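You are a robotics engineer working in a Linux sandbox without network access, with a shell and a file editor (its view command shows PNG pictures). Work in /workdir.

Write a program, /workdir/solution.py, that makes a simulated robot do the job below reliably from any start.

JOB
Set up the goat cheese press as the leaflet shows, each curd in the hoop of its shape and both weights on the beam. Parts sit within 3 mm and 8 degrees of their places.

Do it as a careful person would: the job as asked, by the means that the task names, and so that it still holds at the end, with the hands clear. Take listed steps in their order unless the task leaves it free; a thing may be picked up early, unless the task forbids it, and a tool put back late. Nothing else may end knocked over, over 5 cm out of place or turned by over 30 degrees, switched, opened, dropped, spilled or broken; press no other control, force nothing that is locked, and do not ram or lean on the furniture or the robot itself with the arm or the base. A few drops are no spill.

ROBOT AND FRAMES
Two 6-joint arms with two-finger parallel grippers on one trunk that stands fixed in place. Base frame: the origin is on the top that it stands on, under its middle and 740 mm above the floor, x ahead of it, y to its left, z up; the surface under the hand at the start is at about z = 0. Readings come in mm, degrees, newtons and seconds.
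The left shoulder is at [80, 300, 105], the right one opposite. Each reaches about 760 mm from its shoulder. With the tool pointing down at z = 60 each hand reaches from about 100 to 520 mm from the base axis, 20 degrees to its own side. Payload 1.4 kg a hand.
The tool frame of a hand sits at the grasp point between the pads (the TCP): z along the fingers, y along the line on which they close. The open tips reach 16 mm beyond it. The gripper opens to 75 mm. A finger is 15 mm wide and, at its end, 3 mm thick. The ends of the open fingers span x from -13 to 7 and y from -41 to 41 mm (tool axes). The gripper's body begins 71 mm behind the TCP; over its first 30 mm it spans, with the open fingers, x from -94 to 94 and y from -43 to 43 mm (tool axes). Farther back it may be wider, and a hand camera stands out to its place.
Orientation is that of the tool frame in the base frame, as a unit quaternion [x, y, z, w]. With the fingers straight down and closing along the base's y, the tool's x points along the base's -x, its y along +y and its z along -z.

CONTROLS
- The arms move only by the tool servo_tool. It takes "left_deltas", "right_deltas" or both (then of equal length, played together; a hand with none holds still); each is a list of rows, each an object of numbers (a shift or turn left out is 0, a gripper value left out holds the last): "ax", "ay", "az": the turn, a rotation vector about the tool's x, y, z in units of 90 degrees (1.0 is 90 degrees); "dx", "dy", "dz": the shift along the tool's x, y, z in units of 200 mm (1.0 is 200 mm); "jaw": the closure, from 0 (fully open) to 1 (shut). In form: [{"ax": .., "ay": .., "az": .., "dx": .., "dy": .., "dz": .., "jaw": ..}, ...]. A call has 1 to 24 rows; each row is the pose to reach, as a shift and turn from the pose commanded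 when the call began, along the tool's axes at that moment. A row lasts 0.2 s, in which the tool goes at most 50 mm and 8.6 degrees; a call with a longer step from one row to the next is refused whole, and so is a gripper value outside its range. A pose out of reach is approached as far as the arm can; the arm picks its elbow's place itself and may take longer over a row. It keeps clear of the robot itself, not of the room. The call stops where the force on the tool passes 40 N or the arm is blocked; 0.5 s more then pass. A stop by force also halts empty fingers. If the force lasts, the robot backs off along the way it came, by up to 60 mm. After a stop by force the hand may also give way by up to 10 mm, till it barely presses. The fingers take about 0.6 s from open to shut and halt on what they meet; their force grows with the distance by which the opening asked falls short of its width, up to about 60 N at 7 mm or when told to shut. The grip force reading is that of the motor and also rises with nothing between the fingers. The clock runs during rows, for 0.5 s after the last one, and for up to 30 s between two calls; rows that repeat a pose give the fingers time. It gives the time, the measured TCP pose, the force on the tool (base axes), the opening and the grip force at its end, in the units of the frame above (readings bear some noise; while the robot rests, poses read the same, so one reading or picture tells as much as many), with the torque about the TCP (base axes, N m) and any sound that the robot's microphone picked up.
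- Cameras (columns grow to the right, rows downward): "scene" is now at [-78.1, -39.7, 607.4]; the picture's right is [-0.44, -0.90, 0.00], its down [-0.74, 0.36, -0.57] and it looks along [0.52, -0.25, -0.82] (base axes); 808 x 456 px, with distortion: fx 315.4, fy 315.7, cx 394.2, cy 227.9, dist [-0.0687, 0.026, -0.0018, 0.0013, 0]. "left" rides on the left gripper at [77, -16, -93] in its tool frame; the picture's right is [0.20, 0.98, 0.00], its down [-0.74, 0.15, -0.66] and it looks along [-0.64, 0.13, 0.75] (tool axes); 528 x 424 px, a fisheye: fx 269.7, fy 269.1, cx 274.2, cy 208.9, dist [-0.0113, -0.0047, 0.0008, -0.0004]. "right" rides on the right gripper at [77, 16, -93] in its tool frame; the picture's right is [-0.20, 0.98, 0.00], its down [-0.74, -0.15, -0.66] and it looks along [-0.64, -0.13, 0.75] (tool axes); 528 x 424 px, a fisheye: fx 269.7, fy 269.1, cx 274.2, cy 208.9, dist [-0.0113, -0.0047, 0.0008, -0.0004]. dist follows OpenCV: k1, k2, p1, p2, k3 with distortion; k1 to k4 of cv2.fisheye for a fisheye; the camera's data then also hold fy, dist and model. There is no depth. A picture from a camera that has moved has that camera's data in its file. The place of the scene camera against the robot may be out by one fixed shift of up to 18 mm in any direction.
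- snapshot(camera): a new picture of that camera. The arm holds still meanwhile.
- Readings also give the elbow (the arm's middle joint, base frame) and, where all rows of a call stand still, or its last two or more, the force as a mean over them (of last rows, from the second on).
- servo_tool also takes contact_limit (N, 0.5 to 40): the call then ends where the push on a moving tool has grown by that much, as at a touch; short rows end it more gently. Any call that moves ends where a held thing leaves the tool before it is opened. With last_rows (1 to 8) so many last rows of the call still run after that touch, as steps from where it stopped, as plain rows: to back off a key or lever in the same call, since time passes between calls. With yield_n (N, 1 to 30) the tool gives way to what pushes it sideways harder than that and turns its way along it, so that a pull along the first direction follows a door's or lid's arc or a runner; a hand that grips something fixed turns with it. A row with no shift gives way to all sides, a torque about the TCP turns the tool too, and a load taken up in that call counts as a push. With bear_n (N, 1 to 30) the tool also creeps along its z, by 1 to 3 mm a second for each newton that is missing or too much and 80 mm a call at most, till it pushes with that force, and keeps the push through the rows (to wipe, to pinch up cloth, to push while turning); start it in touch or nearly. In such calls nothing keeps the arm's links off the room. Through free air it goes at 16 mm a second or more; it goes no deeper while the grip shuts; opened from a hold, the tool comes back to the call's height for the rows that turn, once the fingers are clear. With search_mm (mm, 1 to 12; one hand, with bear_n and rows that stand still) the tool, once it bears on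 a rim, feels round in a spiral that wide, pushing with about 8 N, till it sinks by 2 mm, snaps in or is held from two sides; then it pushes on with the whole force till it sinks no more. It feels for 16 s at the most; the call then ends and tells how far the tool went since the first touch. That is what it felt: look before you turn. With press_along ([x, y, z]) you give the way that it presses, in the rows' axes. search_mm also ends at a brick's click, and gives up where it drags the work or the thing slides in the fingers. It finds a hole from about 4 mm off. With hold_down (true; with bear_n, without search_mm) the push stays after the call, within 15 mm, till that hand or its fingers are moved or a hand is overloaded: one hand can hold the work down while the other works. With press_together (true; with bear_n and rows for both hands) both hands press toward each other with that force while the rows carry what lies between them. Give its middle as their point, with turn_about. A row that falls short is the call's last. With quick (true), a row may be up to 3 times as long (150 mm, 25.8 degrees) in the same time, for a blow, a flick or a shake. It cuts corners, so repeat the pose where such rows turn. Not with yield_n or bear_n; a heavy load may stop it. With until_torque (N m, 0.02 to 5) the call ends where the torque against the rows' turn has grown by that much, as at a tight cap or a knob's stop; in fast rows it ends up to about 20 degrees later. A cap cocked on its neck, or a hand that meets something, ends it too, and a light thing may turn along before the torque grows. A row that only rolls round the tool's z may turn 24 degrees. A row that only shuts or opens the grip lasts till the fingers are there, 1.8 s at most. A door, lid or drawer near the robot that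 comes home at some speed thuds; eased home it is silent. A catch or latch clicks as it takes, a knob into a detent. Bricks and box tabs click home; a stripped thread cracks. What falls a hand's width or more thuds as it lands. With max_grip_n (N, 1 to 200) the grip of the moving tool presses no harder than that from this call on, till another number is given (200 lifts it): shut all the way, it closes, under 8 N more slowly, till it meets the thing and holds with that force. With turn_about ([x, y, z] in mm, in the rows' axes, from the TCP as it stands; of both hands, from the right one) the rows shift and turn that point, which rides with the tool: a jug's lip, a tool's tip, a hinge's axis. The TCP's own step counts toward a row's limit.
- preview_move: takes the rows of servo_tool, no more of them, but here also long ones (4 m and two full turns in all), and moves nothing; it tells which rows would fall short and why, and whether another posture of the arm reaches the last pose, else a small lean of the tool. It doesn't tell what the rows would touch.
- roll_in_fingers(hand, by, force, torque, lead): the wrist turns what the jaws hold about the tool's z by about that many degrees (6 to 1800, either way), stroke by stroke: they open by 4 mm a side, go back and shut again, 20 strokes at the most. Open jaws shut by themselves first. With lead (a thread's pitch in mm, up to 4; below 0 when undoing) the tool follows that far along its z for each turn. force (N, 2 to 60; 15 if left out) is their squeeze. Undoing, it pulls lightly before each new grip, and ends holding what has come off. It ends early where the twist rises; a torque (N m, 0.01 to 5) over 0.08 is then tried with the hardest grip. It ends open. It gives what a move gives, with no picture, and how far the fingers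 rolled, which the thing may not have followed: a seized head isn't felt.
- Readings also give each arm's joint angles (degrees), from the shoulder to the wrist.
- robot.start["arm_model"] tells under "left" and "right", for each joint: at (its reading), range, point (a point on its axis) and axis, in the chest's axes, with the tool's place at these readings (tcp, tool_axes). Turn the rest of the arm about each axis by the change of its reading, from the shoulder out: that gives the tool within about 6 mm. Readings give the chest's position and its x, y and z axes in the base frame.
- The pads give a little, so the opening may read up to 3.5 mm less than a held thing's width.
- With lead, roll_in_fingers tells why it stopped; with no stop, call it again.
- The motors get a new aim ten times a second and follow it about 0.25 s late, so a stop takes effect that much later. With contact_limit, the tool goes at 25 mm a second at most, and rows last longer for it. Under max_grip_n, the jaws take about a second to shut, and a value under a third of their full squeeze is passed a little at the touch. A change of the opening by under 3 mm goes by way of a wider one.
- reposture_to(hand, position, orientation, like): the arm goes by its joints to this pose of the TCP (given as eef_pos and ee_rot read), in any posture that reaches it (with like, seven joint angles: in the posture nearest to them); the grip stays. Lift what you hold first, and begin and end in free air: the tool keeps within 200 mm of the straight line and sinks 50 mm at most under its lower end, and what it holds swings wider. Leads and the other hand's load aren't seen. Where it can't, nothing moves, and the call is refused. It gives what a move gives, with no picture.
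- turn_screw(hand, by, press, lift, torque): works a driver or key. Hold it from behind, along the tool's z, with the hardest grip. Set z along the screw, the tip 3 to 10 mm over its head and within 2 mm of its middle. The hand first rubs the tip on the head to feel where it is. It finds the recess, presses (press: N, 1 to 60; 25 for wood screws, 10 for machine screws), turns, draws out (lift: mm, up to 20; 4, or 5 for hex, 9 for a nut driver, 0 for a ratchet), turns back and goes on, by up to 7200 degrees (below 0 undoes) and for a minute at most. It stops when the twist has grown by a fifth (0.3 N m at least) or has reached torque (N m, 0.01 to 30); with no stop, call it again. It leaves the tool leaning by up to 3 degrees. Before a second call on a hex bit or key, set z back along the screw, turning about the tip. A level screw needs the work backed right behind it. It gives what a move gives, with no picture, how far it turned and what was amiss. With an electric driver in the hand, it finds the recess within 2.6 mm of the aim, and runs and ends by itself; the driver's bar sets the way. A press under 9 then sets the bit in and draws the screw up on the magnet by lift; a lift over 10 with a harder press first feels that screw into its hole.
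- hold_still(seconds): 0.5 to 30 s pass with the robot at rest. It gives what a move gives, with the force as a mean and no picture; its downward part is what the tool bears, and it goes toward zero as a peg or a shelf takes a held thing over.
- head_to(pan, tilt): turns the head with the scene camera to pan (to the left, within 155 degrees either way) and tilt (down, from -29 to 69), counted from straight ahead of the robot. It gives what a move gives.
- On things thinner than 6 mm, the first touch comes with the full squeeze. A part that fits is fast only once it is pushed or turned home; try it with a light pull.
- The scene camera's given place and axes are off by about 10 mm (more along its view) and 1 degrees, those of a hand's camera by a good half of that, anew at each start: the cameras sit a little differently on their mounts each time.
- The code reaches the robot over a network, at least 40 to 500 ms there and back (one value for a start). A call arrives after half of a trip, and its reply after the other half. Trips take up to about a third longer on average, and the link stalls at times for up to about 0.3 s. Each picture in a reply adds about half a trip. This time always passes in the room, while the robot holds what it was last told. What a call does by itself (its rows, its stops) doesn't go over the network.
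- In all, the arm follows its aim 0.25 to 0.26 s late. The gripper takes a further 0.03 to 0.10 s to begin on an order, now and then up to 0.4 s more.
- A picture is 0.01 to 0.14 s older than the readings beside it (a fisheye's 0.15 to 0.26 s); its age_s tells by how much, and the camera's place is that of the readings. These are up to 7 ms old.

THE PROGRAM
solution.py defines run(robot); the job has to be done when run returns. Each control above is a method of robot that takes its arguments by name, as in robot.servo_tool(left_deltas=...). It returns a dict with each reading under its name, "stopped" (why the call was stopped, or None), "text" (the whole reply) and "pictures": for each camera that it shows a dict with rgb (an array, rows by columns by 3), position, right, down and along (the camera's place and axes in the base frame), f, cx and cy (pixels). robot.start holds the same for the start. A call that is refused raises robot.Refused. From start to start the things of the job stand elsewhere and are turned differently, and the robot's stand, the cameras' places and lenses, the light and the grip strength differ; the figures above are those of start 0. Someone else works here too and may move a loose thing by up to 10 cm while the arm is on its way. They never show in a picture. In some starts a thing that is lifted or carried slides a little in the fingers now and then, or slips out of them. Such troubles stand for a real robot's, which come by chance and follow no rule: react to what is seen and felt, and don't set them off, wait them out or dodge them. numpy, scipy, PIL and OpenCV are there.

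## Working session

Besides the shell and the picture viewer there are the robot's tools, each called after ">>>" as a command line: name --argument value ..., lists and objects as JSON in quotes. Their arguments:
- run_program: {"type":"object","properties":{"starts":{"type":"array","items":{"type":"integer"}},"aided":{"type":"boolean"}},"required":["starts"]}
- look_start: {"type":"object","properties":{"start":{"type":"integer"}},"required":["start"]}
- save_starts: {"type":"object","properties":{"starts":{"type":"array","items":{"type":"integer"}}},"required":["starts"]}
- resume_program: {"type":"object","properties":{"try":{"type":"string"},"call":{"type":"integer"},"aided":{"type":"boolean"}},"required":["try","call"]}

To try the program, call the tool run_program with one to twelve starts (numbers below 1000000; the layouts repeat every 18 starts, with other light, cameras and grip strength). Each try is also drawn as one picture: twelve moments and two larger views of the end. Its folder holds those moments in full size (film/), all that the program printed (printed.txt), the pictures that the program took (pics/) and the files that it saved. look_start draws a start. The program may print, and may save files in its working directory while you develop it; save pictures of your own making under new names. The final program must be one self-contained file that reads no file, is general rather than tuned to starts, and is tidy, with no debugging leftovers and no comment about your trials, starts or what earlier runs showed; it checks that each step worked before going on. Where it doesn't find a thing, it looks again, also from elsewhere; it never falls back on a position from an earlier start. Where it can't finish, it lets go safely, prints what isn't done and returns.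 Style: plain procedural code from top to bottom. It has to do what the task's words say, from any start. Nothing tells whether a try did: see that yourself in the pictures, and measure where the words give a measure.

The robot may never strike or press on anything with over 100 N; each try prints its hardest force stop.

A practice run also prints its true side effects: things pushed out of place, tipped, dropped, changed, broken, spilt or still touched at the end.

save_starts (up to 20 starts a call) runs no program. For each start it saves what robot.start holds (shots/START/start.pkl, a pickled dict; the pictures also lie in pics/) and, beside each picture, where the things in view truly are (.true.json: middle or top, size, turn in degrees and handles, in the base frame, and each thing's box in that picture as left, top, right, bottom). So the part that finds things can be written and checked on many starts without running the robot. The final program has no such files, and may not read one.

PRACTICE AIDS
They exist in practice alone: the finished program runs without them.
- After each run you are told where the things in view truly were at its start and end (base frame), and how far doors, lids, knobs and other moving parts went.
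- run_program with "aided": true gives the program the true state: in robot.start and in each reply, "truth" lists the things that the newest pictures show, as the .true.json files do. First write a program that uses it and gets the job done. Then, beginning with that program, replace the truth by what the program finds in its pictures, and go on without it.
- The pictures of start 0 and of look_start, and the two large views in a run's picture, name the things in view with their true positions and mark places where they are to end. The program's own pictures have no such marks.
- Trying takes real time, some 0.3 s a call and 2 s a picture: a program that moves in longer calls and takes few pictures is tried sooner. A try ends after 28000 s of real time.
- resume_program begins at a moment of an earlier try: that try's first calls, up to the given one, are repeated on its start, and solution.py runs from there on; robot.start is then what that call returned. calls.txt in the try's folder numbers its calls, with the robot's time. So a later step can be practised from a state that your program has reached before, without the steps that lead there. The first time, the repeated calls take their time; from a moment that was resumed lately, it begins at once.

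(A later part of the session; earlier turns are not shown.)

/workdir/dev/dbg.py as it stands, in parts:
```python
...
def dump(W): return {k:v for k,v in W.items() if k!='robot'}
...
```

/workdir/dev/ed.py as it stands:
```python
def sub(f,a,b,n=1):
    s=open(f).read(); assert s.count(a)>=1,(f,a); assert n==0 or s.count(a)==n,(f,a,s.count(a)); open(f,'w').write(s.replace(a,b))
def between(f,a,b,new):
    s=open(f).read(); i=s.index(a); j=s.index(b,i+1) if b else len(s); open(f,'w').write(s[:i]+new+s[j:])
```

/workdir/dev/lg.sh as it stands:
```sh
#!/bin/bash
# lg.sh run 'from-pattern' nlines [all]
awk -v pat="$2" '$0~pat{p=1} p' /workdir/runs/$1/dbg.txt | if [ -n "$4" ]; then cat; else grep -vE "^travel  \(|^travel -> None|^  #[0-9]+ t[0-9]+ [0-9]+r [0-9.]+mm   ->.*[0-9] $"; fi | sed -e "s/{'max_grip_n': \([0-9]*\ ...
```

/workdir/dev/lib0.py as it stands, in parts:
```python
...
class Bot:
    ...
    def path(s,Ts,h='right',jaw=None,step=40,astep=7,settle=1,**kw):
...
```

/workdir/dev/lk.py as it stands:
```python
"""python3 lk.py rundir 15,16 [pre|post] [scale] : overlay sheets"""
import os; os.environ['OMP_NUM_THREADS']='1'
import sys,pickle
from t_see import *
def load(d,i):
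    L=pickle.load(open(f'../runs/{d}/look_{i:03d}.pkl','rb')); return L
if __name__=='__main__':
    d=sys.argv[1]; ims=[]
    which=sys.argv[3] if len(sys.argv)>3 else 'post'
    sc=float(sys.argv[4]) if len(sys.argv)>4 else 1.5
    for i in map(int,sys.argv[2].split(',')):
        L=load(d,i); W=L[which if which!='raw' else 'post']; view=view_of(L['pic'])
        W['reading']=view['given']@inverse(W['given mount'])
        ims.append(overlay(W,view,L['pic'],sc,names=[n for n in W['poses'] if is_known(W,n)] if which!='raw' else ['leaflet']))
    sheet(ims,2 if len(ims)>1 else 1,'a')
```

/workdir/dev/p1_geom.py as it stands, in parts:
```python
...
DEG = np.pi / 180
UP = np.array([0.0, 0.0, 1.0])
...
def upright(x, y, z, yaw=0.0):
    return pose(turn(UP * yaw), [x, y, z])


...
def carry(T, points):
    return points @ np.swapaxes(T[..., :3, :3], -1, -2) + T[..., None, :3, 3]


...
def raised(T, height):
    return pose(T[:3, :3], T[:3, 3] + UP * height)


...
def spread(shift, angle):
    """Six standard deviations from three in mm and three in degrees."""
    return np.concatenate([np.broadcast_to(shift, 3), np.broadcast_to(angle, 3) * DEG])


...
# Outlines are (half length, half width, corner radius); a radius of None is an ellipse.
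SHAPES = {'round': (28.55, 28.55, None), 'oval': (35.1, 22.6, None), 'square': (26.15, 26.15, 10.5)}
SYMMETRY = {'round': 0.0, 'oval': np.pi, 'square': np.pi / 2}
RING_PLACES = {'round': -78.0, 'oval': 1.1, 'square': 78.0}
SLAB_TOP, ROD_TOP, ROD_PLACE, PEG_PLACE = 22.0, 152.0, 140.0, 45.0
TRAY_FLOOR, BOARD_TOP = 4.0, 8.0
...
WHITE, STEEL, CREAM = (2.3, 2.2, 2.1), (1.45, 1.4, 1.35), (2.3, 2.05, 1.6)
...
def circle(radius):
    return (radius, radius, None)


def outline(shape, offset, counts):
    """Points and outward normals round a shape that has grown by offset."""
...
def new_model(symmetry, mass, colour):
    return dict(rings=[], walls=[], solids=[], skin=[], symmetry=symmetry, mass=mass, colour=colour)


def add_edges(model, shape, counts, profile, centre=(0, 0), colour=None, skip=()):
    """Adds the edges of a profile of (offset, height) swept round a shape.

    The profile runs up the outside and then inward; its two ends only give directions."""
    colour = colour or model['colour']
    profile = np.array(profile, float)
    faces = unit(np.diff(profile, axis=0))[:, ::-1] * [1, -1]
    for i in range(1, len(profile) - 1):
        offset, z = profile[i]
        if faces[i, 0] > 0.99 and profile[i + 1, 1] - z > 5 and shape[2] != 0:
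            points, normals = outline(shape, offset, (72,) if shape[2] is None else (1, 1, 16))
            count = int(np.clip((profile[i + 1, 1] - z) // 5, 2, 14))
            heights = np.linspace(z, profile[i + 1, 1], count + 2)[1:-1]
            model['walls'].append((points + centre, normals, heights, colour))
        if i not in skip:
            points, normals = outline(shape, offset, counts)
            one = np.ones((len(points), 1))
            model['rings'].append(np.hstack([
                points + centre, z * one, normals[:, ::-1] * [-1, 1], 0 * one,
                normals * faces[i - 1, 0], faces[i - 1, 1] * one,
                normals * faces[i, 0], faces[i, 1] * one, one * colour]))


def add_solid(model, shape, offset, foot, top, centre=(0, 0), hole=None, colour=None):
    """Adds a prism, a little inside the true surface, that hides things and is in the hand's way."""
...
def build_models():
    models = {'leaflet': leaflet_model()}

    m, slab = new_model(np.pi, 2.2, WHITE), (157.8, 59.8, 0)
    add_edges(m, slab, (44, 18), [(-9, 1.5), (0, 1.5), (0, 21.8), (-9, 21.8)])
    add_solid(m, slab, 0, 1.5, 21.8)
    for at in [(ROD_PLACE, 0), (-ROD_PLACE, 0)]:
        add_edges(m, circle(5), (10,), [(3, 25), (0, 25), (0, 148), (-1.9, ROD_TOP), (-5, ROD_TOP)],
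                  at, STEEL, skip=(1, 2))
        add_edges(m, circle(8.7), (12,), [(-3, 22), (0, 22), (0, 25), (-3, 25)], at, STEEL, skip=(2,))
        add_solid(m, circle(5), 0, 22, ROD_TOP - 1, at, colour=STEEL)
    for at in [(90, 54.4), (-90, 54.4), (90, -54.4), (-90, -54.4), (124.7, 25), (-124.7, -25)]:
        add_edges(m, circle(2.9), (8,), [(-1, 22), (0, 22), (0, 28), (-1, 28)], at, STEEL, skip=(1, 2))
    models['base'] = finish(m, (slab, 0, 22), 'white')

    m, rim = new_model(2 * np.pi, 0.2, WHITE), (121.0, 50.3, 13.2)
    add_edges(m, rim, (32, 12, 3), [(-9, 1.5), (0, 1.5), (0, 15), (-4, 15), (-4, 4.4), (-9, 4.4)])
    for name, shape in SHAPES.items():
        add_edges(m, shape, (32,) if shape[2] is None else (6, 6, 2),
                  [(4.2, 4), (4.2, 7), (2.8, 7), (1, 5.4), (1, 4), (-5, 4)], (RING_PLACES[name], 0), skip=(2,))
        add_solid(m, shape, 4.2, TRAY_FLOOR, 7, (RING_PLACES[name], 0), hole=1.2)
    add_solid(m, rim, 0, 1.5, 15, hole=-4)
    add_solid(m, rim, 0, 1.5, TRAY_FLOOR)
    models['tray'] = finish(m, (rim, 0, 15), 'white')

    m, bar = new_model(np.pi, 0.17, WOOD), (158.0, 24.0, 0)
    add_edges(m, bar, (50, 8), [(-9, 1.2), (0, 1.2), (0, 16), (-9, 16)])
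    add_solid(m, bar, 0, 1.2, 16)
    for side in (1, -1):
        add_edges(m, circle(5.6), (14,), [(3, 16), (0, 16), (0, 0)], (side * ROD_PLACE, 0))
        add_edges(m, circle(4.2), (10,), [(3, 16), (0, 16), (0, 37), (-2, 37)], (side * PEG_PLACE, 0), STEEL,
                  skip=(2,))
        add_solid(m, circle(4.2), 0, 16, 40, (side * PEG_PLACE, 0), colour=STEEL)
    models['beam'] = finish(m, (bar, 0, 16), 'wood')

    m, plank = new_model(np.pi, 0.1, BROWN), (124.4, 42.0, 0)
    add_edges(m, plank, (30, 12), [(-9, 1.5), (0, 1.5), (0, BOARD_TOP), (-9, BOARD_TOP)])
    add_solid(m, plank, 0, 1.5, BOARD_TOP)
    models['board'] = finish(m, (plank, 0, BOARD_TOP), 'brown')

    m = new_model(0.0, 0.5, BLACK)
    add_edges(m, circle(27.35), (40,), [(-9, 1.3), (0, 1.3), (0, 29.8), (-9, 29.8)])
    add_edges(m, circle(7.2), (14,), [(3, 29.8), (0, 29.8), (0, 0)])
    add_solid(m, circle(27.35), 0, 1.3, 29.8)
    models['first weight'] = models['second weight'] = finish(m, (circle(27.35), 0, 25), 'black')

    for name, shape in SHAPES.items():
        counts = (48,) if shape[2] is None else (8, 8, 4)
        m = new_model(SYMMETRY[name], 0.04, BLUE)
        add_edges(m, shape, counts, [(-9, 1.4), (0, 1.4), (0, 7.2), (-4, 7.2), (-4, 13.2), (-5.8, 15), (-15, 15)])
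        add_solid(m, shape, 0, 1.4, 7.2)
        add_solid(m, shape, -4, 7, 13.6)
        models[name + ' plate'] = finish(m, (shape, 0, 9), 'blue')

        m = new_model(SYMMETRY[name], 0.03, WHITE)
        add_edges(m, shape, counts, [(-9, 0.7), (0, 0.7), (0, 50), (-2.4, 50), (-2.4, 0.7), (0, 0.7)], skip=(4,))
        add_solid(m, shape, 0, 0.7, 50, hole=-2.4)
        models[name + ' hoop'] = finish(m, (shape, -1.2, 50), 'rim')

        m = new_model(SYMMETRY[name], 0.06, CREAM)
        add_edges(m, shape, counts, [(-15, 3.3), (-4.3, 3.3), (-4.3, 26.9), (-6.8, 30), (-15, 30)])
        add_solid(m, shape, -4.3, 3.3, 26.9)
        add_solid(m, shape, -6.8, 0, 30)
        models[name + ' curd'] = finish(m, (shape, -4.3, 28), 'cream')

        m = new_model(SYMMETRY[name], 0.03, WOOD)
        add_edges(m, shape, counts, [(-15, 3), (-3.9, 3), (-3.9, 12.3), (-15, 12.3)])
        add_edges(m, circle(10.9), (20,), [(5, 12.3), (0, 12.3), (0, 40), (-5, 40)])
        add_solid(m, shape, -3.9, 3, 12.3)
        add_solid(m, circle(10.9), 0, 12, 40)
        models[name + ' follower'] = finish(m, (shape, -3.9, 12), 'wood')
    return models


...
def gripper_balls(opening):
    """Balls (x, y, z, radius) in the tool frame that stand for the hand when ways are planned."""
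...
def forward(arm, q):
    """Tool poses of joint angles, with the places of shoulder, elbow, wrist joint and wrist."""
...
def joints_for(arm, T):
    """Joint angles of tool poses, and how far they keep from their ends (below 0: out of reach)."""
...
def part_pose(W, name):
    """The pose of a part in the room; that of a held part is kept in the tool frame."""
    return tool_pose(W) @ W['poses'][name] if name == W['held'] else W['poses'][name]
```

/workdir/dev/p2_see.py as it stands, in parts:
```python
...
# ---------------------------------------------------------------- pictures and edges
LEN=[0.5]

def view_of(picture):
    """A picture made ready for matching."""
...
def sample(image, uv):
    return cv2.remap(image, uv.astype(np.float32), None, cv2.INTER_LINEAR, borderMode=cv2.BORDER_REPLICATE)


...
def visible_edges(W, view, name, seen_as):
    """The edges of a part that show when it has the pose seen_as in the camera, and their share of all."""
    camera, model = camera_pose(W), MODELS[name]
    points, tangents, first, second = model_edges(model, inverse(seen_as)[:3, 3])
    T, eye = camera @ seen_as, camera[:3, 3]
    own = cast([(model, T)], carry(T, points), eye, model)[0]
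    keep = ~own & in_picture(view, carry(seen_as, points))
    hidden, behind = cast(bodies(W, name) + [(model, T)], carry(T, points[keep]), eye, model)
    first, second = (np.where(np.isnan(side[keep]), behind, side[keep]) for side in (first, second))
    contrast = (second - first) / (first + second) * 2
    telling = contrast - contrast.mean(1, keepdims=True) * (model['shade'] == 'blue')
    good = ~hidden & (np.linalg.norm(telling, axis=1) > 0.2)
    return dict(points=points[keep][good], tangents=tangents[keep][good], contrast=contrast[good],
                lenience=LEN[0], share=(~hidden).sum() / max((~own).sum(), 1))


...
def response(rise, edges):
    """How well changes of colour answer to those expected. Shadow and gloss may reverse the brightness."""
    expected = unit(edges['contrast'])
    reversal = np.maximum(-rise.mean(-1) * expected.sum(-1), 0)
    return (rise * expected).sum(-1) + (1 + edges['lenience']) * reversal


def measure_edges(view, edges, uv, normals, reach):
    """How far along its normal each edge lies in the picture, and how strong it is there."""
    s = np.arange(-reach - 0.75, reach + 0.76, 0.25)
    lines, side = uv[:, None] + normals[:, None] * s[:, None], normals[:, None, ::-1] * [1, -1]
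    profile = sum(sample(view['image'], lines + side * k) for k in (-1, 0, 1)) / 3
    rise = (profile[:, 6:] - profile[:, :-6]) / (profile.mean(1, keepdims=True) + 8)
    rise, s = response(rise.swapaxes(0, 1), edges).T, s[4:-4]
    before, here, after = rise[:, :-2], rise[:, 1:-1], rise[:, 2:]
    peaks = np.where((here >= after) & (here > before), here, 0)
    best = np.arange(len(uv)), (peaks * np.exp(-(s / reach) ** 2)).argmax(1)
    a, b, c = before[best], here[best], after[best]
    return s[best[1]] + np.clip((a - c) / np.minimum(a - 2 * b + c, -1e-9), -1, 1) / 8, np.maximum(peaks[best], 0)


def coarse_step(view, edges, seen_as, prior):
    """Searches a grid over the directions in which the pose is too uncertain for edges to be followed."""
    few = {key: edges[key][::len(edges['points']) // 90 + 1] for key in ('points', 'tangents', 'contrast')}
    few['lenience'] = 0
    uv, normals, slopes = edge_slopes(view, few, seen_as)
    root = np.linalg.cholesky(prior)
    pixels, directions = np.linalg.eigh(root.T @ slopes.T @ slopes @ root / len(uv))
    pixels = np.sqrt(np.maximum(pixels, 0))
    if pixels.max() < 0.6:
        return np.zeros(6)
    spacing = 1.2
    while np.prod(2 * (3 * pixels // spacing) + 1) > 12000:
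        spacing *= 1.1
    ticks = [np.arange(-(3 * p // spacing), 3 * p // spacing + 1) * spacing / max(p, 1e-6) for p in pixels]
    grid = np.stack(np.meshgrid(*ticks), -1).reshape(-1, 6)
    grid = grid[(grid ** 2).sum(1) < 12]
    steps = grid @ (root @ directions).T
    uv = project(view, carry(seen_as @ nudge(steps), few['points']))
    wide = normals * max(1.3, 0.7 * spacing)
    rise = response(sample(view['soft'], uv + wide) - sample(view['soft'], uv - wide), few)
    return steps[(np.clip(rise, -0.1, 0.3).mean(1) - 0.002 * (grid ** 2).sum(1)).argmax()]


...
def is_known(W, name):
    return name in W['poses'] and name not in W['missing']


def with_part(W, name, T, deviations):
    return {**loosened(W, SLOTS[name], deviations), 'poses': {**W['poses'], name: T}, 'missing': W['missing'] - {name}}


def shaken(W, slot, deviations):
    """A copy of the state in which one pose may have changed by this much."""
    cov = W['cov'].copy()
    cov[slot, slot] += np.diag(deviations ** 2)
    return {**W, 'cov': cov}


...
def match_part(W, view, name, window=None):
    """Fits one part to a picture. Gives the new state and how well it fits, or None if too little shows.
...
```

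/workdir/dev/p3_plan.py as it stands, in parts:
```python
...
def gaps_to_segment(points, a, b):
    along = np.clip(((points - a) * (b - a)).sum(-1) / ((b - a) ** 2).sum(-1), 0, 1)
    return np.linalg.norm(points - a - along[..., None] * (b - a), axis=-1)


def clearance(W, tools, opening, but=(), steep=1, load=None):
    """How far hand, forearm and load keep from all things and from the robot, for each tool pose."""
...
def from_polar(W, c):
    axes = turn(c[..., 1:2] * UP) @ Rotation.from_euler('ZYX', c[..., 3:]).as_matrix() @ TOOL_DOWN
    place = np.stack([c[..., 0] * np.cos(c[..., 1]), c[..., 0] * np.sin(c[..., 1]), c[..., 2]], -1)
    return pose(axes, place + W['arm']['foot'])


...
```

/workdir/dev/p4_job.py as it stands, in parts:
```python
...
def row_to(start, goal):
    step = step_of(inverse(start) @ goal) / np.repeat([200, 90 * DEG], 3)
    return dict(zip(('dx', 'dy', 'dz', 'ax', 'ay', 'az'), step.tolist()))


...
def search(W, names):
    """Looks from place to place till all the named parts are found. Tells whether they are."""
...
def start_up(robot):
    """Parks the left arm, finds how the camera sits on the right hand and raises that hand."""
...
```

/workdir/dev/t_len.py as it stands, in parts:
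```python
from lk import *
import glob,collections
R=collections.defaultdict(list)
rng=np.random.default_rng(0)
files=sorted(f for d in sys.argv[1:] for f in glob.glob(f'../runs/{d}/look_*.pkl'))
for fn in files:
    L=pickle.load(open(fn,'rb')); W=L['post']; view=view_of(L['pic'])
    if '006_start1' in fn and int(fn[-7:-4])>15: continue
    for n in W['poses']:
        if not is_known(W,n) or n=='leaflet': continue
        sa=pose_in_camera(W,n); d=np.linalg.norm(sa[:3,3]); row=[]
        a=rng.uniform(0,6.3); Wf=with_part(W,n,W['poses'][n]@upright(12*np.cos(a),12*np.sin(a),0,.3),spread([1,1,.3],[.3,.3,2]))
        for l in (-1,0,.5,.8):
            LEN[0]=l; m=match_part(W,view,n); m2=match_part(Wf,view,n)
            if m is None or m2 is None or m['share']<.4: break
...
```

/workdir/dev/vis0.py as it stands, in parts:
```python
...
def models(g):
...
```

```bash
cd /workdir; cat > solution.py <<'E'
import os; os.environ['OMP_NUM_THREADS']='1'; os.environ['OPENBLAS_NUM_THREADS']='1'
import sys; sys.path.insert(0,'/workdir/dev')
import pickle,time
from p4_job import *
def run(robot):
    W=start_up(robot); rng=np.random.default_rng(2); out=[]; t0=time.time()
    while len(out)<2000 and time.time()-t0<520:
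        c=np.array([rng.uniform(100,330),rng.uniform(-85,90)*DEG,rng.uniform(10,120) if rng.random()<.7 else rng.uniform(10,215),rng.uniform(-120,120)*DEG,rng.uniform(-50,20)*DEG,0])
        T=from_polar(W,c[None])[0]; q,room=joints_for(W['arm'],T)
        if room<1*DEG or T[0,3]<70: continue
        g=clearance({**W,'poses':{}},raised(T,0)[None],75)[0]
        B=gripper_balls(75); H=carry(T,B[:,:3])
        d=min((gaps_to_segment(H,W['arm']['foot'],W['arm']['foot']+UP*100)-B[:,3]).min(),(np.hypot(*H.T[:2])-B[:,3]).min())
        if d>115 or d<40: continue
        q0=joints_for(W['arm'],W['reading'])[0]
        Ts=forward(W['arm'],np.linspace(q0,q,5)[1:])[0]
        try: r=robot.preview_move(right_deltas=[row_to(W['reading'],x) for x in Ts])
        except robot.Refused as e: continue
        out.append((T,Ts,g,r['text']))
    pickle.dump((W['arm'],out),open('prev.pkl','wb')); print(len(out),time.time()-t0)
E
cd dev; cp -r . ../old2 2>/dev/null; python3 - <<'E'
from ed import *
f='p1_geom.py'
sub(f,"'oval': (35.1, 22.6, None), 'square': (26.15, 26.15, 10.5)}","'oval': (35.0, 22.5, None), 'square': (26.1, 26.1, 10.3)}")
sub(f,"'round': (28.55, 28.55, None)","'round': (28.5, 28.5, None)")
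sub(f,"'oval': 1.1,","'oval': 1.0,")
sub(f,"[(-9, 1.5), (0, 1.5), (0, 21.8), (-9, 21.8)]","[(-9, 1.0), (-0.6, 1.0), (0, 21.6), (-9, 21.6)]")
sub(f,"(157.8, 59.8, 0)","(157.6, 59.6, 0)")
sub(f,"add_solid(m, slab, 0, 1.5, 21.8)","add_solid(m, slab, -0.3, 1.0, 21.6)")
sub(f,"(-1.9, ROD_TOP), (-5, ROD_TOP)]","(-2.2, 151.6), (-5, 151.6)]")
sub(f,"circle(8.7), (12,), [(-3, 22), (0, 22),","circle(9), (12,), [(-3, 22.3), (0, 22.3),")
sub(f,"(124.7, 25), (-124.7, -25)","(124.5, 25), (-124.5, -25)"); sub(f,"circle(2.9)","circle(3)")
between(f,"    m, rim = new_model(2 * np.pi, 0.2","    models['tray']","""    m, rim = new_model(2 * np.pi, 0.2, WHITE), (120.5, 50.0, 12.6)
    add_edges(m, rim, (32, 12, 3), [(-9, 0.9), (-0.1, 0.9), (0, 15.2), (-2.9, 15.2), (-2.9, 4.2), (-9, 4.2)])
    for name, shape in SHAPES.items():
        add_edges(m, shape, (32,) if shape[2] is None else (6, 6, 2),
                  [(4, 4), (4, 8.1), (2.6, 8.1), (1, 6.4), (0.7, 4.4), (-5, 4.4)], (RING_PLACES[name], 0), skip=(2,))
        add_solid(m, shape, 4, TRAY_FLOOR, 8, (RING_PLACES[name], 0), hole=1.3)
    add_solid(m, rim, 0, 0.9, 15, hole=-3)
    add_solid(m, rim, 0, 0.9, TRAY_FLOOR)
""")
sub(f,"[(-9, 1.2), (0, 1.2), (0, 16), (-9, 16)]","[(-9, 0.5), (-0.2, 0.5), (0, 16.1), (-9, 16.1)]"); sub(f,"bar, 0, 1.2, 16","bar, 0, 0.5, 16")
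sub(f,"circle(5.6)","circle(5.9)"); sub(f,"circle(4.2)","circle(4.45)",2)
sub(f,"add_edges(m, circle(27.35), (40,), [(-9, 1.3), (0, 1.3), (0, 29.8), (-9, 29.8)])","add_edges(m, circle(27.5), (40,), [(-9, 0.9), (-0.2, 0.9), (0, 29.8), (-9, 29.8)])")
sub(f,"add_edges(m, circle(7.2), (14,), [(3, 29.8), (0, 29.8), (0, 0)])","add_edges(m, circle(7), (14,), [(3, 30.5), (0, 30.5), (0, 0)])")
sub(f,"circle(27.35), 0, 1.3, 29.8","circle(27.4), 0, 0.9, 29.8"); sub(f,"circle(27.35)","circle(27.5)")
sub(f,"[(-9, 1.4), (0, 1.4), (0, 7.2), (-4, 7.2), (-4, 13.2), (-5.8, 15), (-15, 15)])","\n                  [(-9, 0.8), (-0.2, 0.8), (0, 7.4), (-3.8, 7.4), (-3.8, 13.3), (-5.5, 15.3), (-15, 15.3)])")
sub(f,"add_edges(m, shape, counts, \n","add_edges(m, shape, counts,\n")
sub(f,"shape, 0, 1.4, 7.2)","shape, 0, 0.8, 7.3)"); sub(f,"shape, -4, 7, 13.6","shape, -3.8, 7, 13.6")
sub(f,"[(-9, 0.7), (0, 0.7), (0, 50), (-2.4, 50), (-2.4, 0.7), (0, 0.7)]","[(-9, 0.3), (-0.2, 0.3), (0, 50.4), (-1.8, 50.4), (-1.8, 0), (0, 0)]")
sub(f,"shape, 0, 0.7, 50, hole=-2.4","shape, 0, 0.3, 50.2, hole=-2")
sub(f,"[(-15, 3.3), (-4.3, 3.3), (-4.3, 26.9), (-6.8, 30), (-15, 30)]","[(-15, 3.4), (-4.4, 3.4), (-4.4, 27.2), (-7, 30.3), (-15, 30.3)]")
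sub(f,"shape, -4.3, 3.3, 26.9","shape, -4.4, 3.4, 27.2"); sub(f,"shape, -6.8, 0, 30","shape, -7, 0, 30")
sub(f,"[(-15, 3), (-3.9, 3), (-3.9, 12.3), (-15, 12.3)]","[(-15, 0.8), (-4.2, 0.8), (-3.9, 12.1), (-15, 12.1)]")
sub(f,"[(5, 12.3), (0, 12.3), (0, 40), (-5, 40)]","[(5, 12.1), (0, 12.1), (0, 39.6), (-5, 39.6)]"); sub(f,"shape, -3.9, 3, 12.3","shape, -4, 0.8, 12.1")
sub(f,"circle(10.9), 0, 12, 40","circle(10.9), 0, 12, 39.8")
f='p2_see.py'
sub(f,"LEN=[0.5]\n",""); sub(f,"lenience=LEN[0]","lenience=0.5")
between(f,"def measure_edges","def coarse_step",'''def measure_edges(view, edges, uv, normals, reach):
    """How far along its normal each edge lies in the picture, and how strong it is there.

    Blur lets the bright side of an edge grow, which is taken off."""
    s = np.arange(-reach - 0.75, reach + 0.76, 0.25)
    lines, side = uv[:, None] + normals[:, None] * s[:, None], normals[:, None, ::-1] * [1, -1]
    profile = sum(sample(view['image'], lines + side * k) for k in (-1, 0, 1)) / 3
    rise = (profile[:, 6:] - profile[:, :-6]) / (profile.mean(1, keepdims=True) + 8)
    answer, s = response(rise.swapaxes(0, 1), edges).T, s[4:-4]
    before, here, after = answer[:, :-2], answer[:, 1:-1], answer[:, 2:]
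    peaks = np.where((here >= after) & (here > before), here, 0)
    best = np.arange(len(uv)), (peaks * np.exp(-(s / reach) ** 2)).argmax(1)
    a, b, c = before[best], here[best], after[best]
    between = np.clip((a - c) / np.minimum(a - 2 * b + c, -1e-9), -1, 1) / 8
    return s[best[1]] + between + 0.27 * rise[:, 1:-1][best].mean(1), np.maximum(peaks[best], 0)


''')
E
rm -f t_len.py
```

```text
(no output)
```

>>> run_program --starts '[0]' --aided true

```text
start 0: the program ran to its end; ended at 179 s after 2003 calls; force stops 0; side effects: none; picture: runs/010_start0/film.png
truly, at the start (base frame, mm): cheese press base middle [310.0, -290.0, 76.0], turned -96.0 degrees; whey tray middle [452.0, -115.0, 8.0], turned -89.0 degrees; round drain plate middle [244.0, -54.0, 8.0], turned -67.0 degrees; round cheese hoop middle [137.0, -471.0, 25.0], turned -114.0 degrees; round curd middle [317.0, -724.0, 23.0], turned -87.0 degrees; round follower middle [337.0, 66.0, 20.0], turned -71.0 degrees; oval drain plate middle [239.0, -512.0, 8.0], turned -73.0 degrees; oval cheese hoop middle [231.0, 61.0, 25.0], turned -82.0 degrees; oval curd middle [402.0, -730.0, 23.0], turned -103.0 degrees; oval follower middle [352.0, -586.0, 20.0], turned -73.0 degrees; square drain plate middle [355.0, -68.0, 8.0], turned -84.0 degrees; square cheese hoop middle [357.0, -502.0, 25.0], turned -96.0 degrees; square curd middle [232.0, -719.0, 23.0], turned -90.0 degrees; square follower middle [316.0, 176.0, 20.0], turned -109.0 degrees; press beam middle [436.0, -454.0, 20.0], turned -87.0 degrees; iron weight middle [459.0, 63.0, 16.0], turned -102.0 degrees
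truly, at the end (base frame, mm): cheese press base middle [310.0, -290.0, 76.0], turned -96.0 degrees; whey tray middle [452.0, -115.0, 8.0], turned -89.0 degrees; round drain plate middle [244.0, -54.0, 8.0], turned -67.0 degrees; round cheese hoop middle [137.0, -471.0, 25.0], turned -114.0 degrees; round curd middle [317.0, -724.0, 23.0], turned -87.0 degrees; round follower middle [337.0, 66.0, 20.0], turned -71.0 degrees; oval drain plate middle [239.0, -512.0, 8.0], turned -73.0 degrees; oval cheese hoop middle [231.0, 61.0, 25.0], turned -82.0 degrees; oval curd middle [402.0, -730.0, 23.0], turned -103.0 degrees; oval follower middle [352.0, -586.0, 20.0], turned -73.0 degrees; square drain plate middle [355.0, -68.0, 8.0], turned -84.0 degrees; square cheese hoop middle [357.0, -502.0, 25.0], turned -96.0 degrees; square curd middle [232.0, -719.0, 23.0], turned -90.0 degrees; square follower middle [316.0, 176.0, 20.0], turned -109.0 degrees; press beam middle [436.0, -454.0, 20.0], turned -87.0 degrees; iron weight middle [459.0, 63.0, 16.0], turned -102.0 degrees
2000 479.44047713279724
```

```bash
cd /workdir/dev; python3 ba3.py 008_start2 008_start4 008_start0:30 007_start2:25 007_start0:25 007_start1:20
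```

```text
{'base': 0.19, 'plate': 0.16, 'follower': 0.14, 'hoop': 0.19, 'beam': 0.09, 'tray': 0.22, 'weight': 0.21, 'curd': 0.18, 'board': 0.6}
shape base157.6 : a(only) 157.6>157.5
base 157.6 : 1/off -0.6>-1.3, 1/z 1>0.8, 2/off 0>0.0, 2/z 21.6>21.5
at base : base5/0/140.0 140>139.9, base9/0/140.0 140>140.0, base3/0/90 90>90.0, base3/1/54.4 54.4>54.3, base3/0/124.5 124.5>124.5, base3/1/25 25>24.9
base 5 : 3/off -2.2>-2.3, 3/z 151.6>151.6, wall0/off 0>-0.0
base 9 : 1/off 0>0.1, 1/z 22.3>22.4
base 3 : wall0/off 0>0.1
shape tray120.5 : a(only) 120.5>120.5, r 12.6>12.6
tray 120.5 : 1/off -0.1>-0.1, 1/z 0.9>0.7, 2/off 0>-0.0, 2/z 15.2>15.3, 3/off -2.9>-2.9, 3/z 15.2>15.1, 4/off -2.9>-2.8, 4/z 4.2>4.1, wall0/off -0.1>-0.4
at tray : round/0/78.0 -78>-77.9, oval/0/1.0 1>1.0, square/0/78.0 78>78.0
tray S : 1/off 4>4.0, 1/z 8.1>8.2, 3/off 1>1.3, 3/z 6.4>6.2, 4/off 0.7>0.6, 4/z 4.4>4.5
shape oval : a 35>35.0, b 22.5>22.5
shape square : a 26.1>26.0, r 10.3>10.3
shape beam158.0 : a(only) 158>158.0
beam 158.0 : 1/off -0.2>-0.3, 1/z 0.5>0.4, 2/off 0>-0.2, 2/z 16.1>16.1
at beam : beam5.9/0/140.0 140>139.9, beam4.45/0/45.0 45>45.0
beam 5.9 : 1/off 0>0.0, 1/z 16>16.3
beam 4.45 : 1/off 0>-0.0, 1/z 16>16.4, wall0/off 0>0.1
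shape board124.4 : a(only) 124.4>123.8?
board 124.4 : 1/off 0>-0.1, 1/z 1.5>1.6?, 2/off 0>-0.2, 2/z 8>8.2
weight 27.5 : 1/off -0.2>-0.3, 1/z 0.9>0.8, 2/off 0>0.0, 2/z 29.8>29.8, wall0/off -0.2>0.0
weight 7 : 1/off 0>0.1, 1/z 30.5>30.8
plate S : 1/off -0.2>-0.2, 1/z 0.8>0.8, 2/off 0>-0.0, 2/z 7.4>7.4, 3/off -3.8>-3.8?, 3/z 7.4>7.4?, 4/off -3.8>-3.7, 4/z 13.3>13.2, 5/off -5.5>-5.4, 5/z 15.3>15.4, wall0/off -0.2>0.0, wall1/off -3.8>-3.7
hoop S : 1/off -0.2>-0.3, 1/z 0.3>0.2, 2/off 0>-0.0, 2/z 50.4>50.5, 3/off -1.8>-1.6, 3/z 50.4>50.5, wall0/off -0.2>-0.0
curd S : 1/off -4.4>-4.4, 1/z 3.4>3.5, 2/off -4.4>-4.5, 2/z 27.2>27.1, 3/off -7>-7.1, 3/z 30.3>30.4, wall0/off -4.4>-4.3
follower S : 1/off -4.2>-4.4, 1/z 0.8>0.4, 2/off -3.9>-3.9, 2/z 12.1>12.1, wall0/off -4.2>-4.0
follower 10.9 : 1/off 0>0.0, 1/z 12.1>12.0, 2/off 0>-0.0, 2/z 39.6>39.4, wall0/off 0>0.1
bias : 0.02
```

```bash
cd /workdir; cp dev/stub_cheat.py solution.py; cd dev; python3 - <<'E'
from ed import *
sub('p1_geom.py',"points, normals = outline(shape, offset, (72,) if shape[2] is None else (1, 1, 16))","points, normals = outline(shape, profile[i + 1, 0], (72,) if shape[2] is None else (1, 1, 16))")
sub('p1_geom.py',"(26.1, 26.1, 10.3)","(26.0, 26.0, 10.3)")
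sub('p1_geom.py',"(2.6, 8.1), (1, 6.4), (0.7, 4.4)","(2.6, 8.1), (1.2, 6.3), (0.7, 4.4)")
sub('p1_geom.py',"(-9, 1.0), (-0.6, 1.0), (0, 21.6), (-9, 21.6)","(-9, 0.9), (-1.1, 0.9), (0, 21.5), (-9, 21.5)")
sub('p1_geom.py',"add_solid(m, slab, -0.3, 1.0, 21.6)","add_solid(m, slab, -0.6, 0.9, 21.5)")
E
cat > /tmp/q.py <<'E'
import sys; sys.path.insert(0,'/workdir/dev')
from p4_job import *
import pickle,re
from scipy.optimize import minimize
np.set_printoptions(precision=0,suppress=True,linewidth=170)
arm,out=pickle.load(open('/workdir/runs/009_start0/prev.pkl','rb')); out+=pickle.load(open('/workdir/runs/010_start0/prev.pkl','rb'))[1]
out=[o for o in out if 'every' in o[3] or ('body' in o[3] and re.search(r'short: row [48] \(',o[3]))]
T=np.array([o[0] for o in out]); y=np.array(['body' in o[3] for o in out]); sh=np.array([float(re.search(r'short by ([\d.]+)',o[3]).group(1)) if 'body' in o[3] else 0 for o in out])
print(len(y),y.sum())
q=joints_for(arm,T)[0]; S,E,J,Wr=np.moveaxis(forward(arm,q)[1],1,0)
B=gripper_balls(75); n=len(B); H=carry(T,B[:,:3])
groups={'tip':np.r_[0:12,29:41],'fing':np.r_[12:29,41:58],'body':np.arange(58,58+16+25),'motor':np.arange(n-9,n-5),'cam':np.array([n-5])}
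F={}
for g,ix in groups.items():
    h=H[:,ix]; r=B[ix,3]
    F[g+'-foot']=(gaps_to_segment(h,arm['foot'],arm['foot']+UP*40)-r).min(1)
    F[g+'-up']=(gaps_to_segment(h,S[:,None],E[:,None])-r).min(1)
    F[g+'-pole']=(np.hypot(h[...,0],h[...,1])-r).min(1)
F['q3']=200-q[:,2]/DEG*1; F['q4']=100-q[:,3]/DEG
F['wrist-pole']=np.hypot(*Wr[:,:2].T); F['j-pole']=np.hypot(*J[:,:2].T)
K=list(F); A=np.array([F[k] for k in K]).T
def loss(th,s):
    m=-s*np.log(np.exp(-(A-th)/s).sum(1)); z=np.where(y,m,-m)/s
    return (np.logaddexp(0,z)*np.where(y,1,1)).sum()
th=A[~y].min(0)
for s in (4,2,1): th=minimize(loss,th,args=(s,),method='BFGS').x
m=(A-th).min(1); w=(A-th).argmin(1)
print({k:(round(t),int(((w==i)&y).sum())) for i,(k,t) in enumerate(zip(K,th))})
for mg in (0,4,8,12,16,20): print(mg,'missed',(y&(m>mg)).sum(),'false',(~y&(m<mg)).sum())
for i in np.flatnonzero(y&(m>10))[:14]: print(sh[i],round(m[i]),K[w[i]],T[i,:3,3],q[i]/DEG,H[i,-5])
E
python3 /tmp/q.py
```

```text
2480 520
{'tip-foot': (79, 23), 'tip-up': (46, 12), 'tip-pole': (-35, 0), 'fing-foot': (82, 113), 'fing-up': (47, 155), 'fing-pole': (40, 1), 'body-foot': (47, 0), 'body-up': (-39, 0), 'body-pole': (-65, 0), 'motor-foot': (129, 11), 'motor-up': (18, 0), 'motor-pole': (42, 1), 'cam-foot': (73, 50), 'cam-up': (36, 120), 'cam-pole': (40, 1), 'q3': (44, 32), 'q4': (-75, 0), 'wrist-pole': (-28, 0), 'j-pole': (78, 1)}
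0 missed 83 false 76
4 missed 39 false 198
8 missed 21 false 336
12 missed 11 false 533
16 missed 2 false 765
20 missed 1 false 1019
8.0 18 q3 [  87. -152.   60.] [ 88. -26. 139.  66.  83. -76.] [ 172. -195.  146.]
17.0 11 fing-foot [  89. -444.   31.] [-73. -26. 145.  63. 110.  95.] [ 201. -436.   96.]
12.0 13 fing-up [  97. -434.   66.] [-98. -23. 138.  69.  84.  60.] [ 167. -424.  174.]
6.0 15 q3 [ 135. -394.   51.] [-59. -27. 142.  63.  91.  26.] [ 143. -305.  144.]
13.0 15 fing-up [  98. -437.   52.] [-85. -26. 140.  63.  94.  59.] [ 180. -398.  144.]
8.0 16 q3 [  77. -146.   56.] [ 62. -25. 141.  65.  85.  81.] [  14. -106.  161.]
24.0 11 tip-foot [  81. -171.   64.] [113. -14. 137.  71. 104. -44.] [ 117. -203.  184.]
5.0 12 q3 [ 134. -168.   16.] [ 81. -15. 145.  54.  96. -59.] [ 178. -226.  123.]
3.0 15 tip-foot [  86. -424.   63.] [-60. -11. 133.  71.  97. -28.] [  48. -381.  178.]
3.0 23 q3 [  86. -149.   59.] [ 55. -10. 134.  67.  78.  47.] [  33. -137.  177.]
14.0 13 q3 [  89. -450.   33.] [-112.  -14.  144.   59.   74.   61.] [ 138. -462.  152.]
6.0 15 cam-pole [ 165. -110.   17.] [ 78.   2. 131.  62. 126. 114.] [ 66. -32.  43.]
18.0 12 q3 [ 100. -440.   23.] [-87. -19. 144.  55.  90.  50.] [ 172. -396.  120.]
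6.0 16 fing-up [ 106. -439.   51.] [-70. -26. 140.  69. 105. 103.] [ 213. -443.  123.]
```

```bash
cd /workdir/dev; OMP_NUM_THREADS=1 python3 lk.py 008_start0 10,13,19,23 post 1.3; cat > t_tray.py <<'E'
from lk import *
for d in ['008_start0','008_start2','008_start3','008_start4','007_start0','007_start1','007_start2']:
    out=[]
    for i in range(1,15):
        L=load(d,i); W=L['post']
        if not is_known(W,'tray') or (d=='008_start3' and i>9): continue
        view=view_of(L['pic']); T=part_pose(W,'tray'); flip=np.pi if T[1,0]>0 else 0
        both=[match_part(shaken({**W,'poses':{**W['poses'],'tray':W['poses']['tray']@upright(0,0,0,y+flip)}} if 0 else with_part(W,'tray',W['poses']['tray']@upright(0,0,0,y+flip),FREE/30),SLOTS['tray'],spread(.3,.2)),view,'tray') for y in (0,np.pi)]
        if None not in both: out.append(f"{i}{'h' if W['held'] else ''}:{both[0]['support']*100:.0f}/{(both[0]['support']-both[1]['support'])*100:+.0f}")
    print(d,*out)
E
OMP_NUM_THREADS=1 python3 t_tray.py
```

```text
008_start0 1:91/+5 2:91/+7 3:92/+5 4:89/+4 7:85/+11 8:88/+10 9h:93/+11 10h:92/+9 11h:91/+9 12h:91/+9 13h:90/+9 14:86/+9
008_start2 1:94/+7 2:97/+7 3:93/+3 4:95/+6 6:90/+18 7:95/+11 8h:96/+13 9h:97/+12 10h:97/+12 11h:94/+11 12:90/+12 13:96/+3 14:97/+1
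008_start3 1:87/+6 2:86/+5 3:83/+2 4:85/+4 8:80/+7 9:90/+12
008_start4 1:95/+6 2:96/+6 3:94/+6 4:94/+7 7:92/+10 8:95/+14 9h:95/+11 10h:97/+11 11h:97/+10 12h:97/+11 13h:97/+11 14h:91/+9
007_start0 1:91/+5 2:91/+6 3:90/+5 4:88/+7 7:88/+9 8:86/+11 9h:93/+10 10h:91/+10 11h:91/+11 12h:90/+9 13:87/+5 14:89/+11
007_start1 1:95/+8 2:95/+5 3:97/+6 4:95/+7 7:86/+9 8:95/+10 9h:96/+10 10h:96/+10 11h:93/+8 12h:92/+9 13:88/+7 14:99/+3
007_start2 1:95/+7 2:93/+5 3:95/+8 4:94/+7 6:88/+10 7:95/+13 8h:96/+13 9h:97/+13 10h:97/+12 11h:91/+10 12h:97/+14 13h:97/+13 14h:94/+11
```

View /workdir/v/a.png

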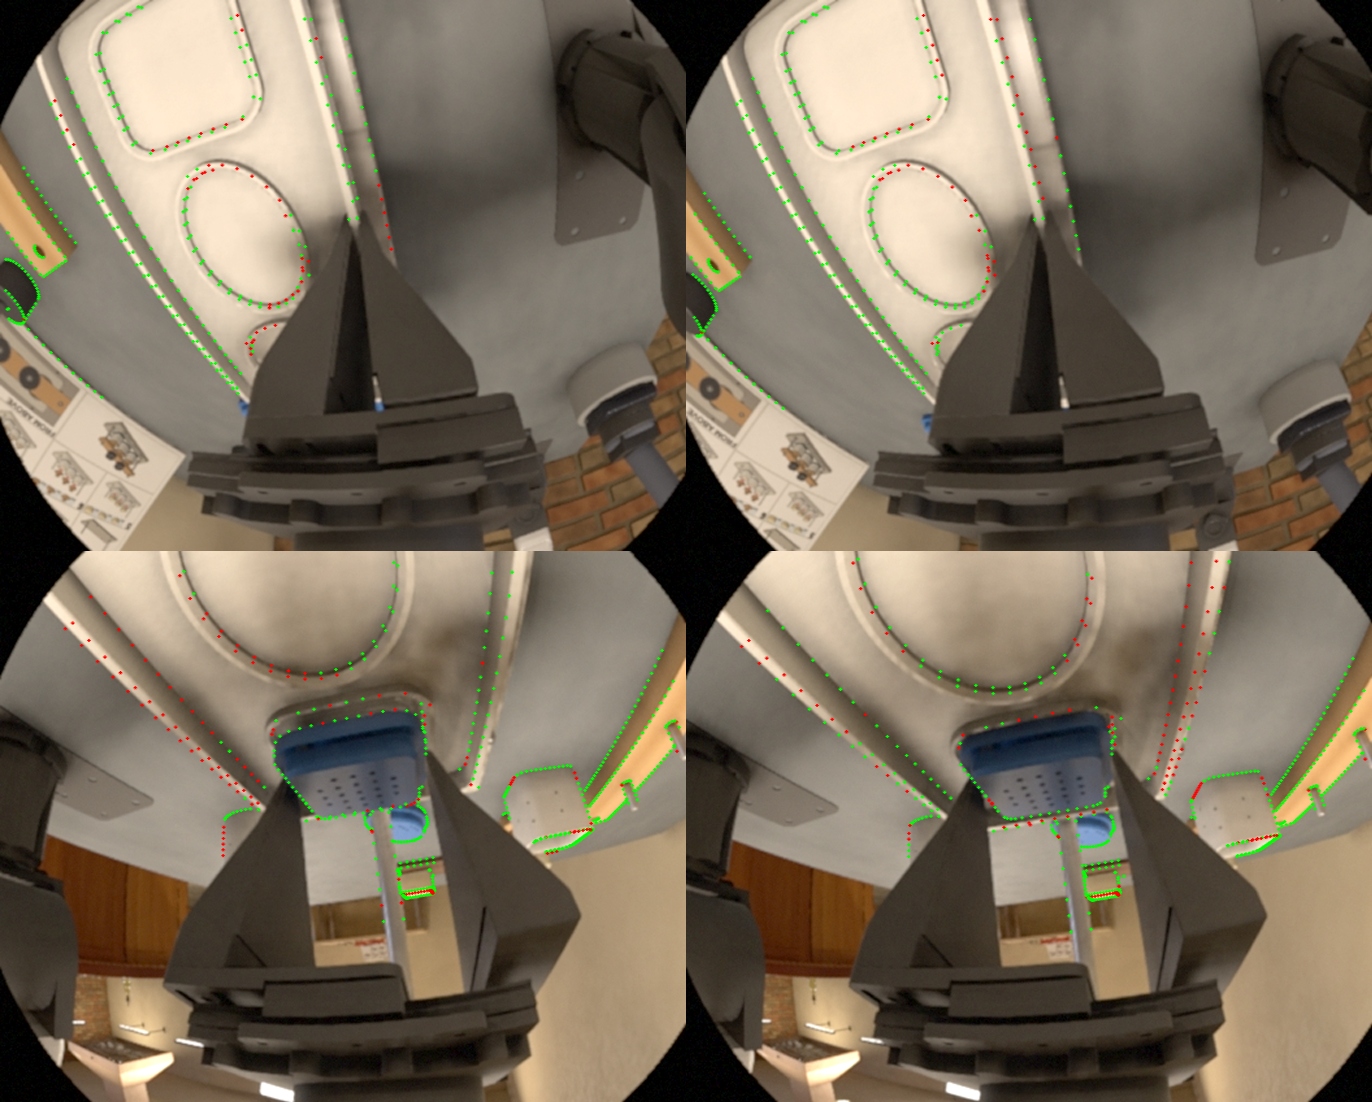

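```bash
cd /workdir; dev/lg.sh 008_start4 ' L39 ' 22 | cut -c1-170; cat > /tmp/q.py <<'E'
import sys; sys.path.insert(0,'/workdir/dev')
import os; os.chdir('/workdir/dev')
from lk import *
for i in range(33,44):
    L=load('008_start4',i); print(i,[t['centre'] for t in L['truth'] if t['name']=='square cheese hoop'],L['post']['reading'][:3,3].round())
E
python3 /tmp/q.py
```

```text
 L39 tra85/3 bas94/3 sh96/1 bea98/0 oc87/0 of96/1 boa91/0 rc87/1 rp97/1 op94/0   tool [274.6 -294.3 57.0]
    op vs seat [0.2 -0.1 6.9] [0.3 -0.1] inhand [0.3 -0.1 24.6] [-0.5 0.0 -0.7] | truth z [32.0, 48.0] tilt 1 err [0.4 0.4 0.2 0.5]
  #128 t229 3r 7.4mm  cl -> [279.9 -293.8 50.7] F [1.1 1.2 4.6] op 61.0 24.4 
 L40 tra86/0 bas97/5 sh96/0 bea98/1 oc86/0 of100/2 boa100/0 rc84/1 rp97/1   tool [274.4 -294.6 50.9]
    op vs seat [0.3 -0.4 0.8] [0.1 -0.2] inhand [0.3 -0.1 24.6] [-0.5 0.0 -0.7] | truth z [26.0, 42.0] tilt 1 err [0.4 0.1 0.1 0.5]
  #130 t231 2r 0.0mm 0.106 g200 -> [279.7 -293.8 50.3] F [-0.1 -0.3 1.4] op 67.7 0.1 
set_in_seat -> True
 L41 tra83/4 bas95/6 bea99/0 sh88/1 oc90/0 boa100/1 sp98/9 rc92/0 op81/15 of97/1 rp86/0   tool [315.0 -298.6 92.3]
    op vs seat [1.1 -0.5 0.5] [0.1 -0.3] | truth z [26.0, 41.0] tilt 0 err [1.2 -0.1 -0.2 0.3]
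SEATED? oval plate est True [1.2 0.5 0.1 -0.3] true True [0.9 -0.2 0.0 0.0 0.0]
put_in_place -> True
put_in_place square hoop (call 133, real 362s)
pick_up square hoop (call 133, real 362s)
 L42 tra82/4 sh!1/0 of100/4 bea99/0 bas85/2 rc95/0 oc92/1 boa100/2 sc100/0 sw100/1 sp91/1  MISSING {'square hoop'} tool [332.4 -517.8 83.5]
pick_up -> False
 L43 bea100/1 rh94/2 sc94/0 of96/1 rc94/0 boa96/2 sw99/0 oc88/0 new sh  tool [282.0 -543.5 201.8]
pick_up square hoop (call 137, real 375s)
 L44 sh92/1 bea99/1 of97/0 rh94/1 bas76/1 boa98/1   tool [240.6 -544.7 82.8]
  #141 t252 5r 32.8mm  cl -> [245.6 -542.4 48.4] F [0.8 -1.3 0.7] op 67.7 0.0 
 L45 sh!64/0 of99/4 bea99/2 rh84/1 bas97/2   tool [238.7 -539.7 47.0]
  #146 t257 2r 0.0mm 1.0 g20 -> [246.1 -542.5 45.1] F [-0.3 0.2 0.2] op 51.8 18.8 
 L46 sh!65/1 bea99/2 rh89/1 bas92/1 of98/0 boa100/0   tool [240.2 -540.2 57.4]
33 [[340.0, -516.0, 25.0]] [ 255. -514.   65.]
34 [[340.0, -516.0, 25.0]] [ 253. -512.   30.]
35 [[340.0, -516.0, 25.0]] [ 254. -514.   38.]
36 [[340.0, -516.0, 25.0]] [ 280. -293.   66.]
37 [[340.0, -516.0, 25.0]] [ 280. -293.   56.]
38 [[340.0, -516.0, 25.0]] [ 279. -294.   57.]
39 [[340.0, -516.0, 25.0]] [ 280. -294.   57.]
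40 [[340.0, -516.0, 25.0]] [ 280. -294.   51.]
41 [[340.0, -516.0, 25.0]] [ 319. -297.   92.]
42 [[248.0, -537.0, 25.0]] [ 338. -520.   85.]
43 [[248.0, -537.0, 25.0]] [ 290. -546.  204.]
```

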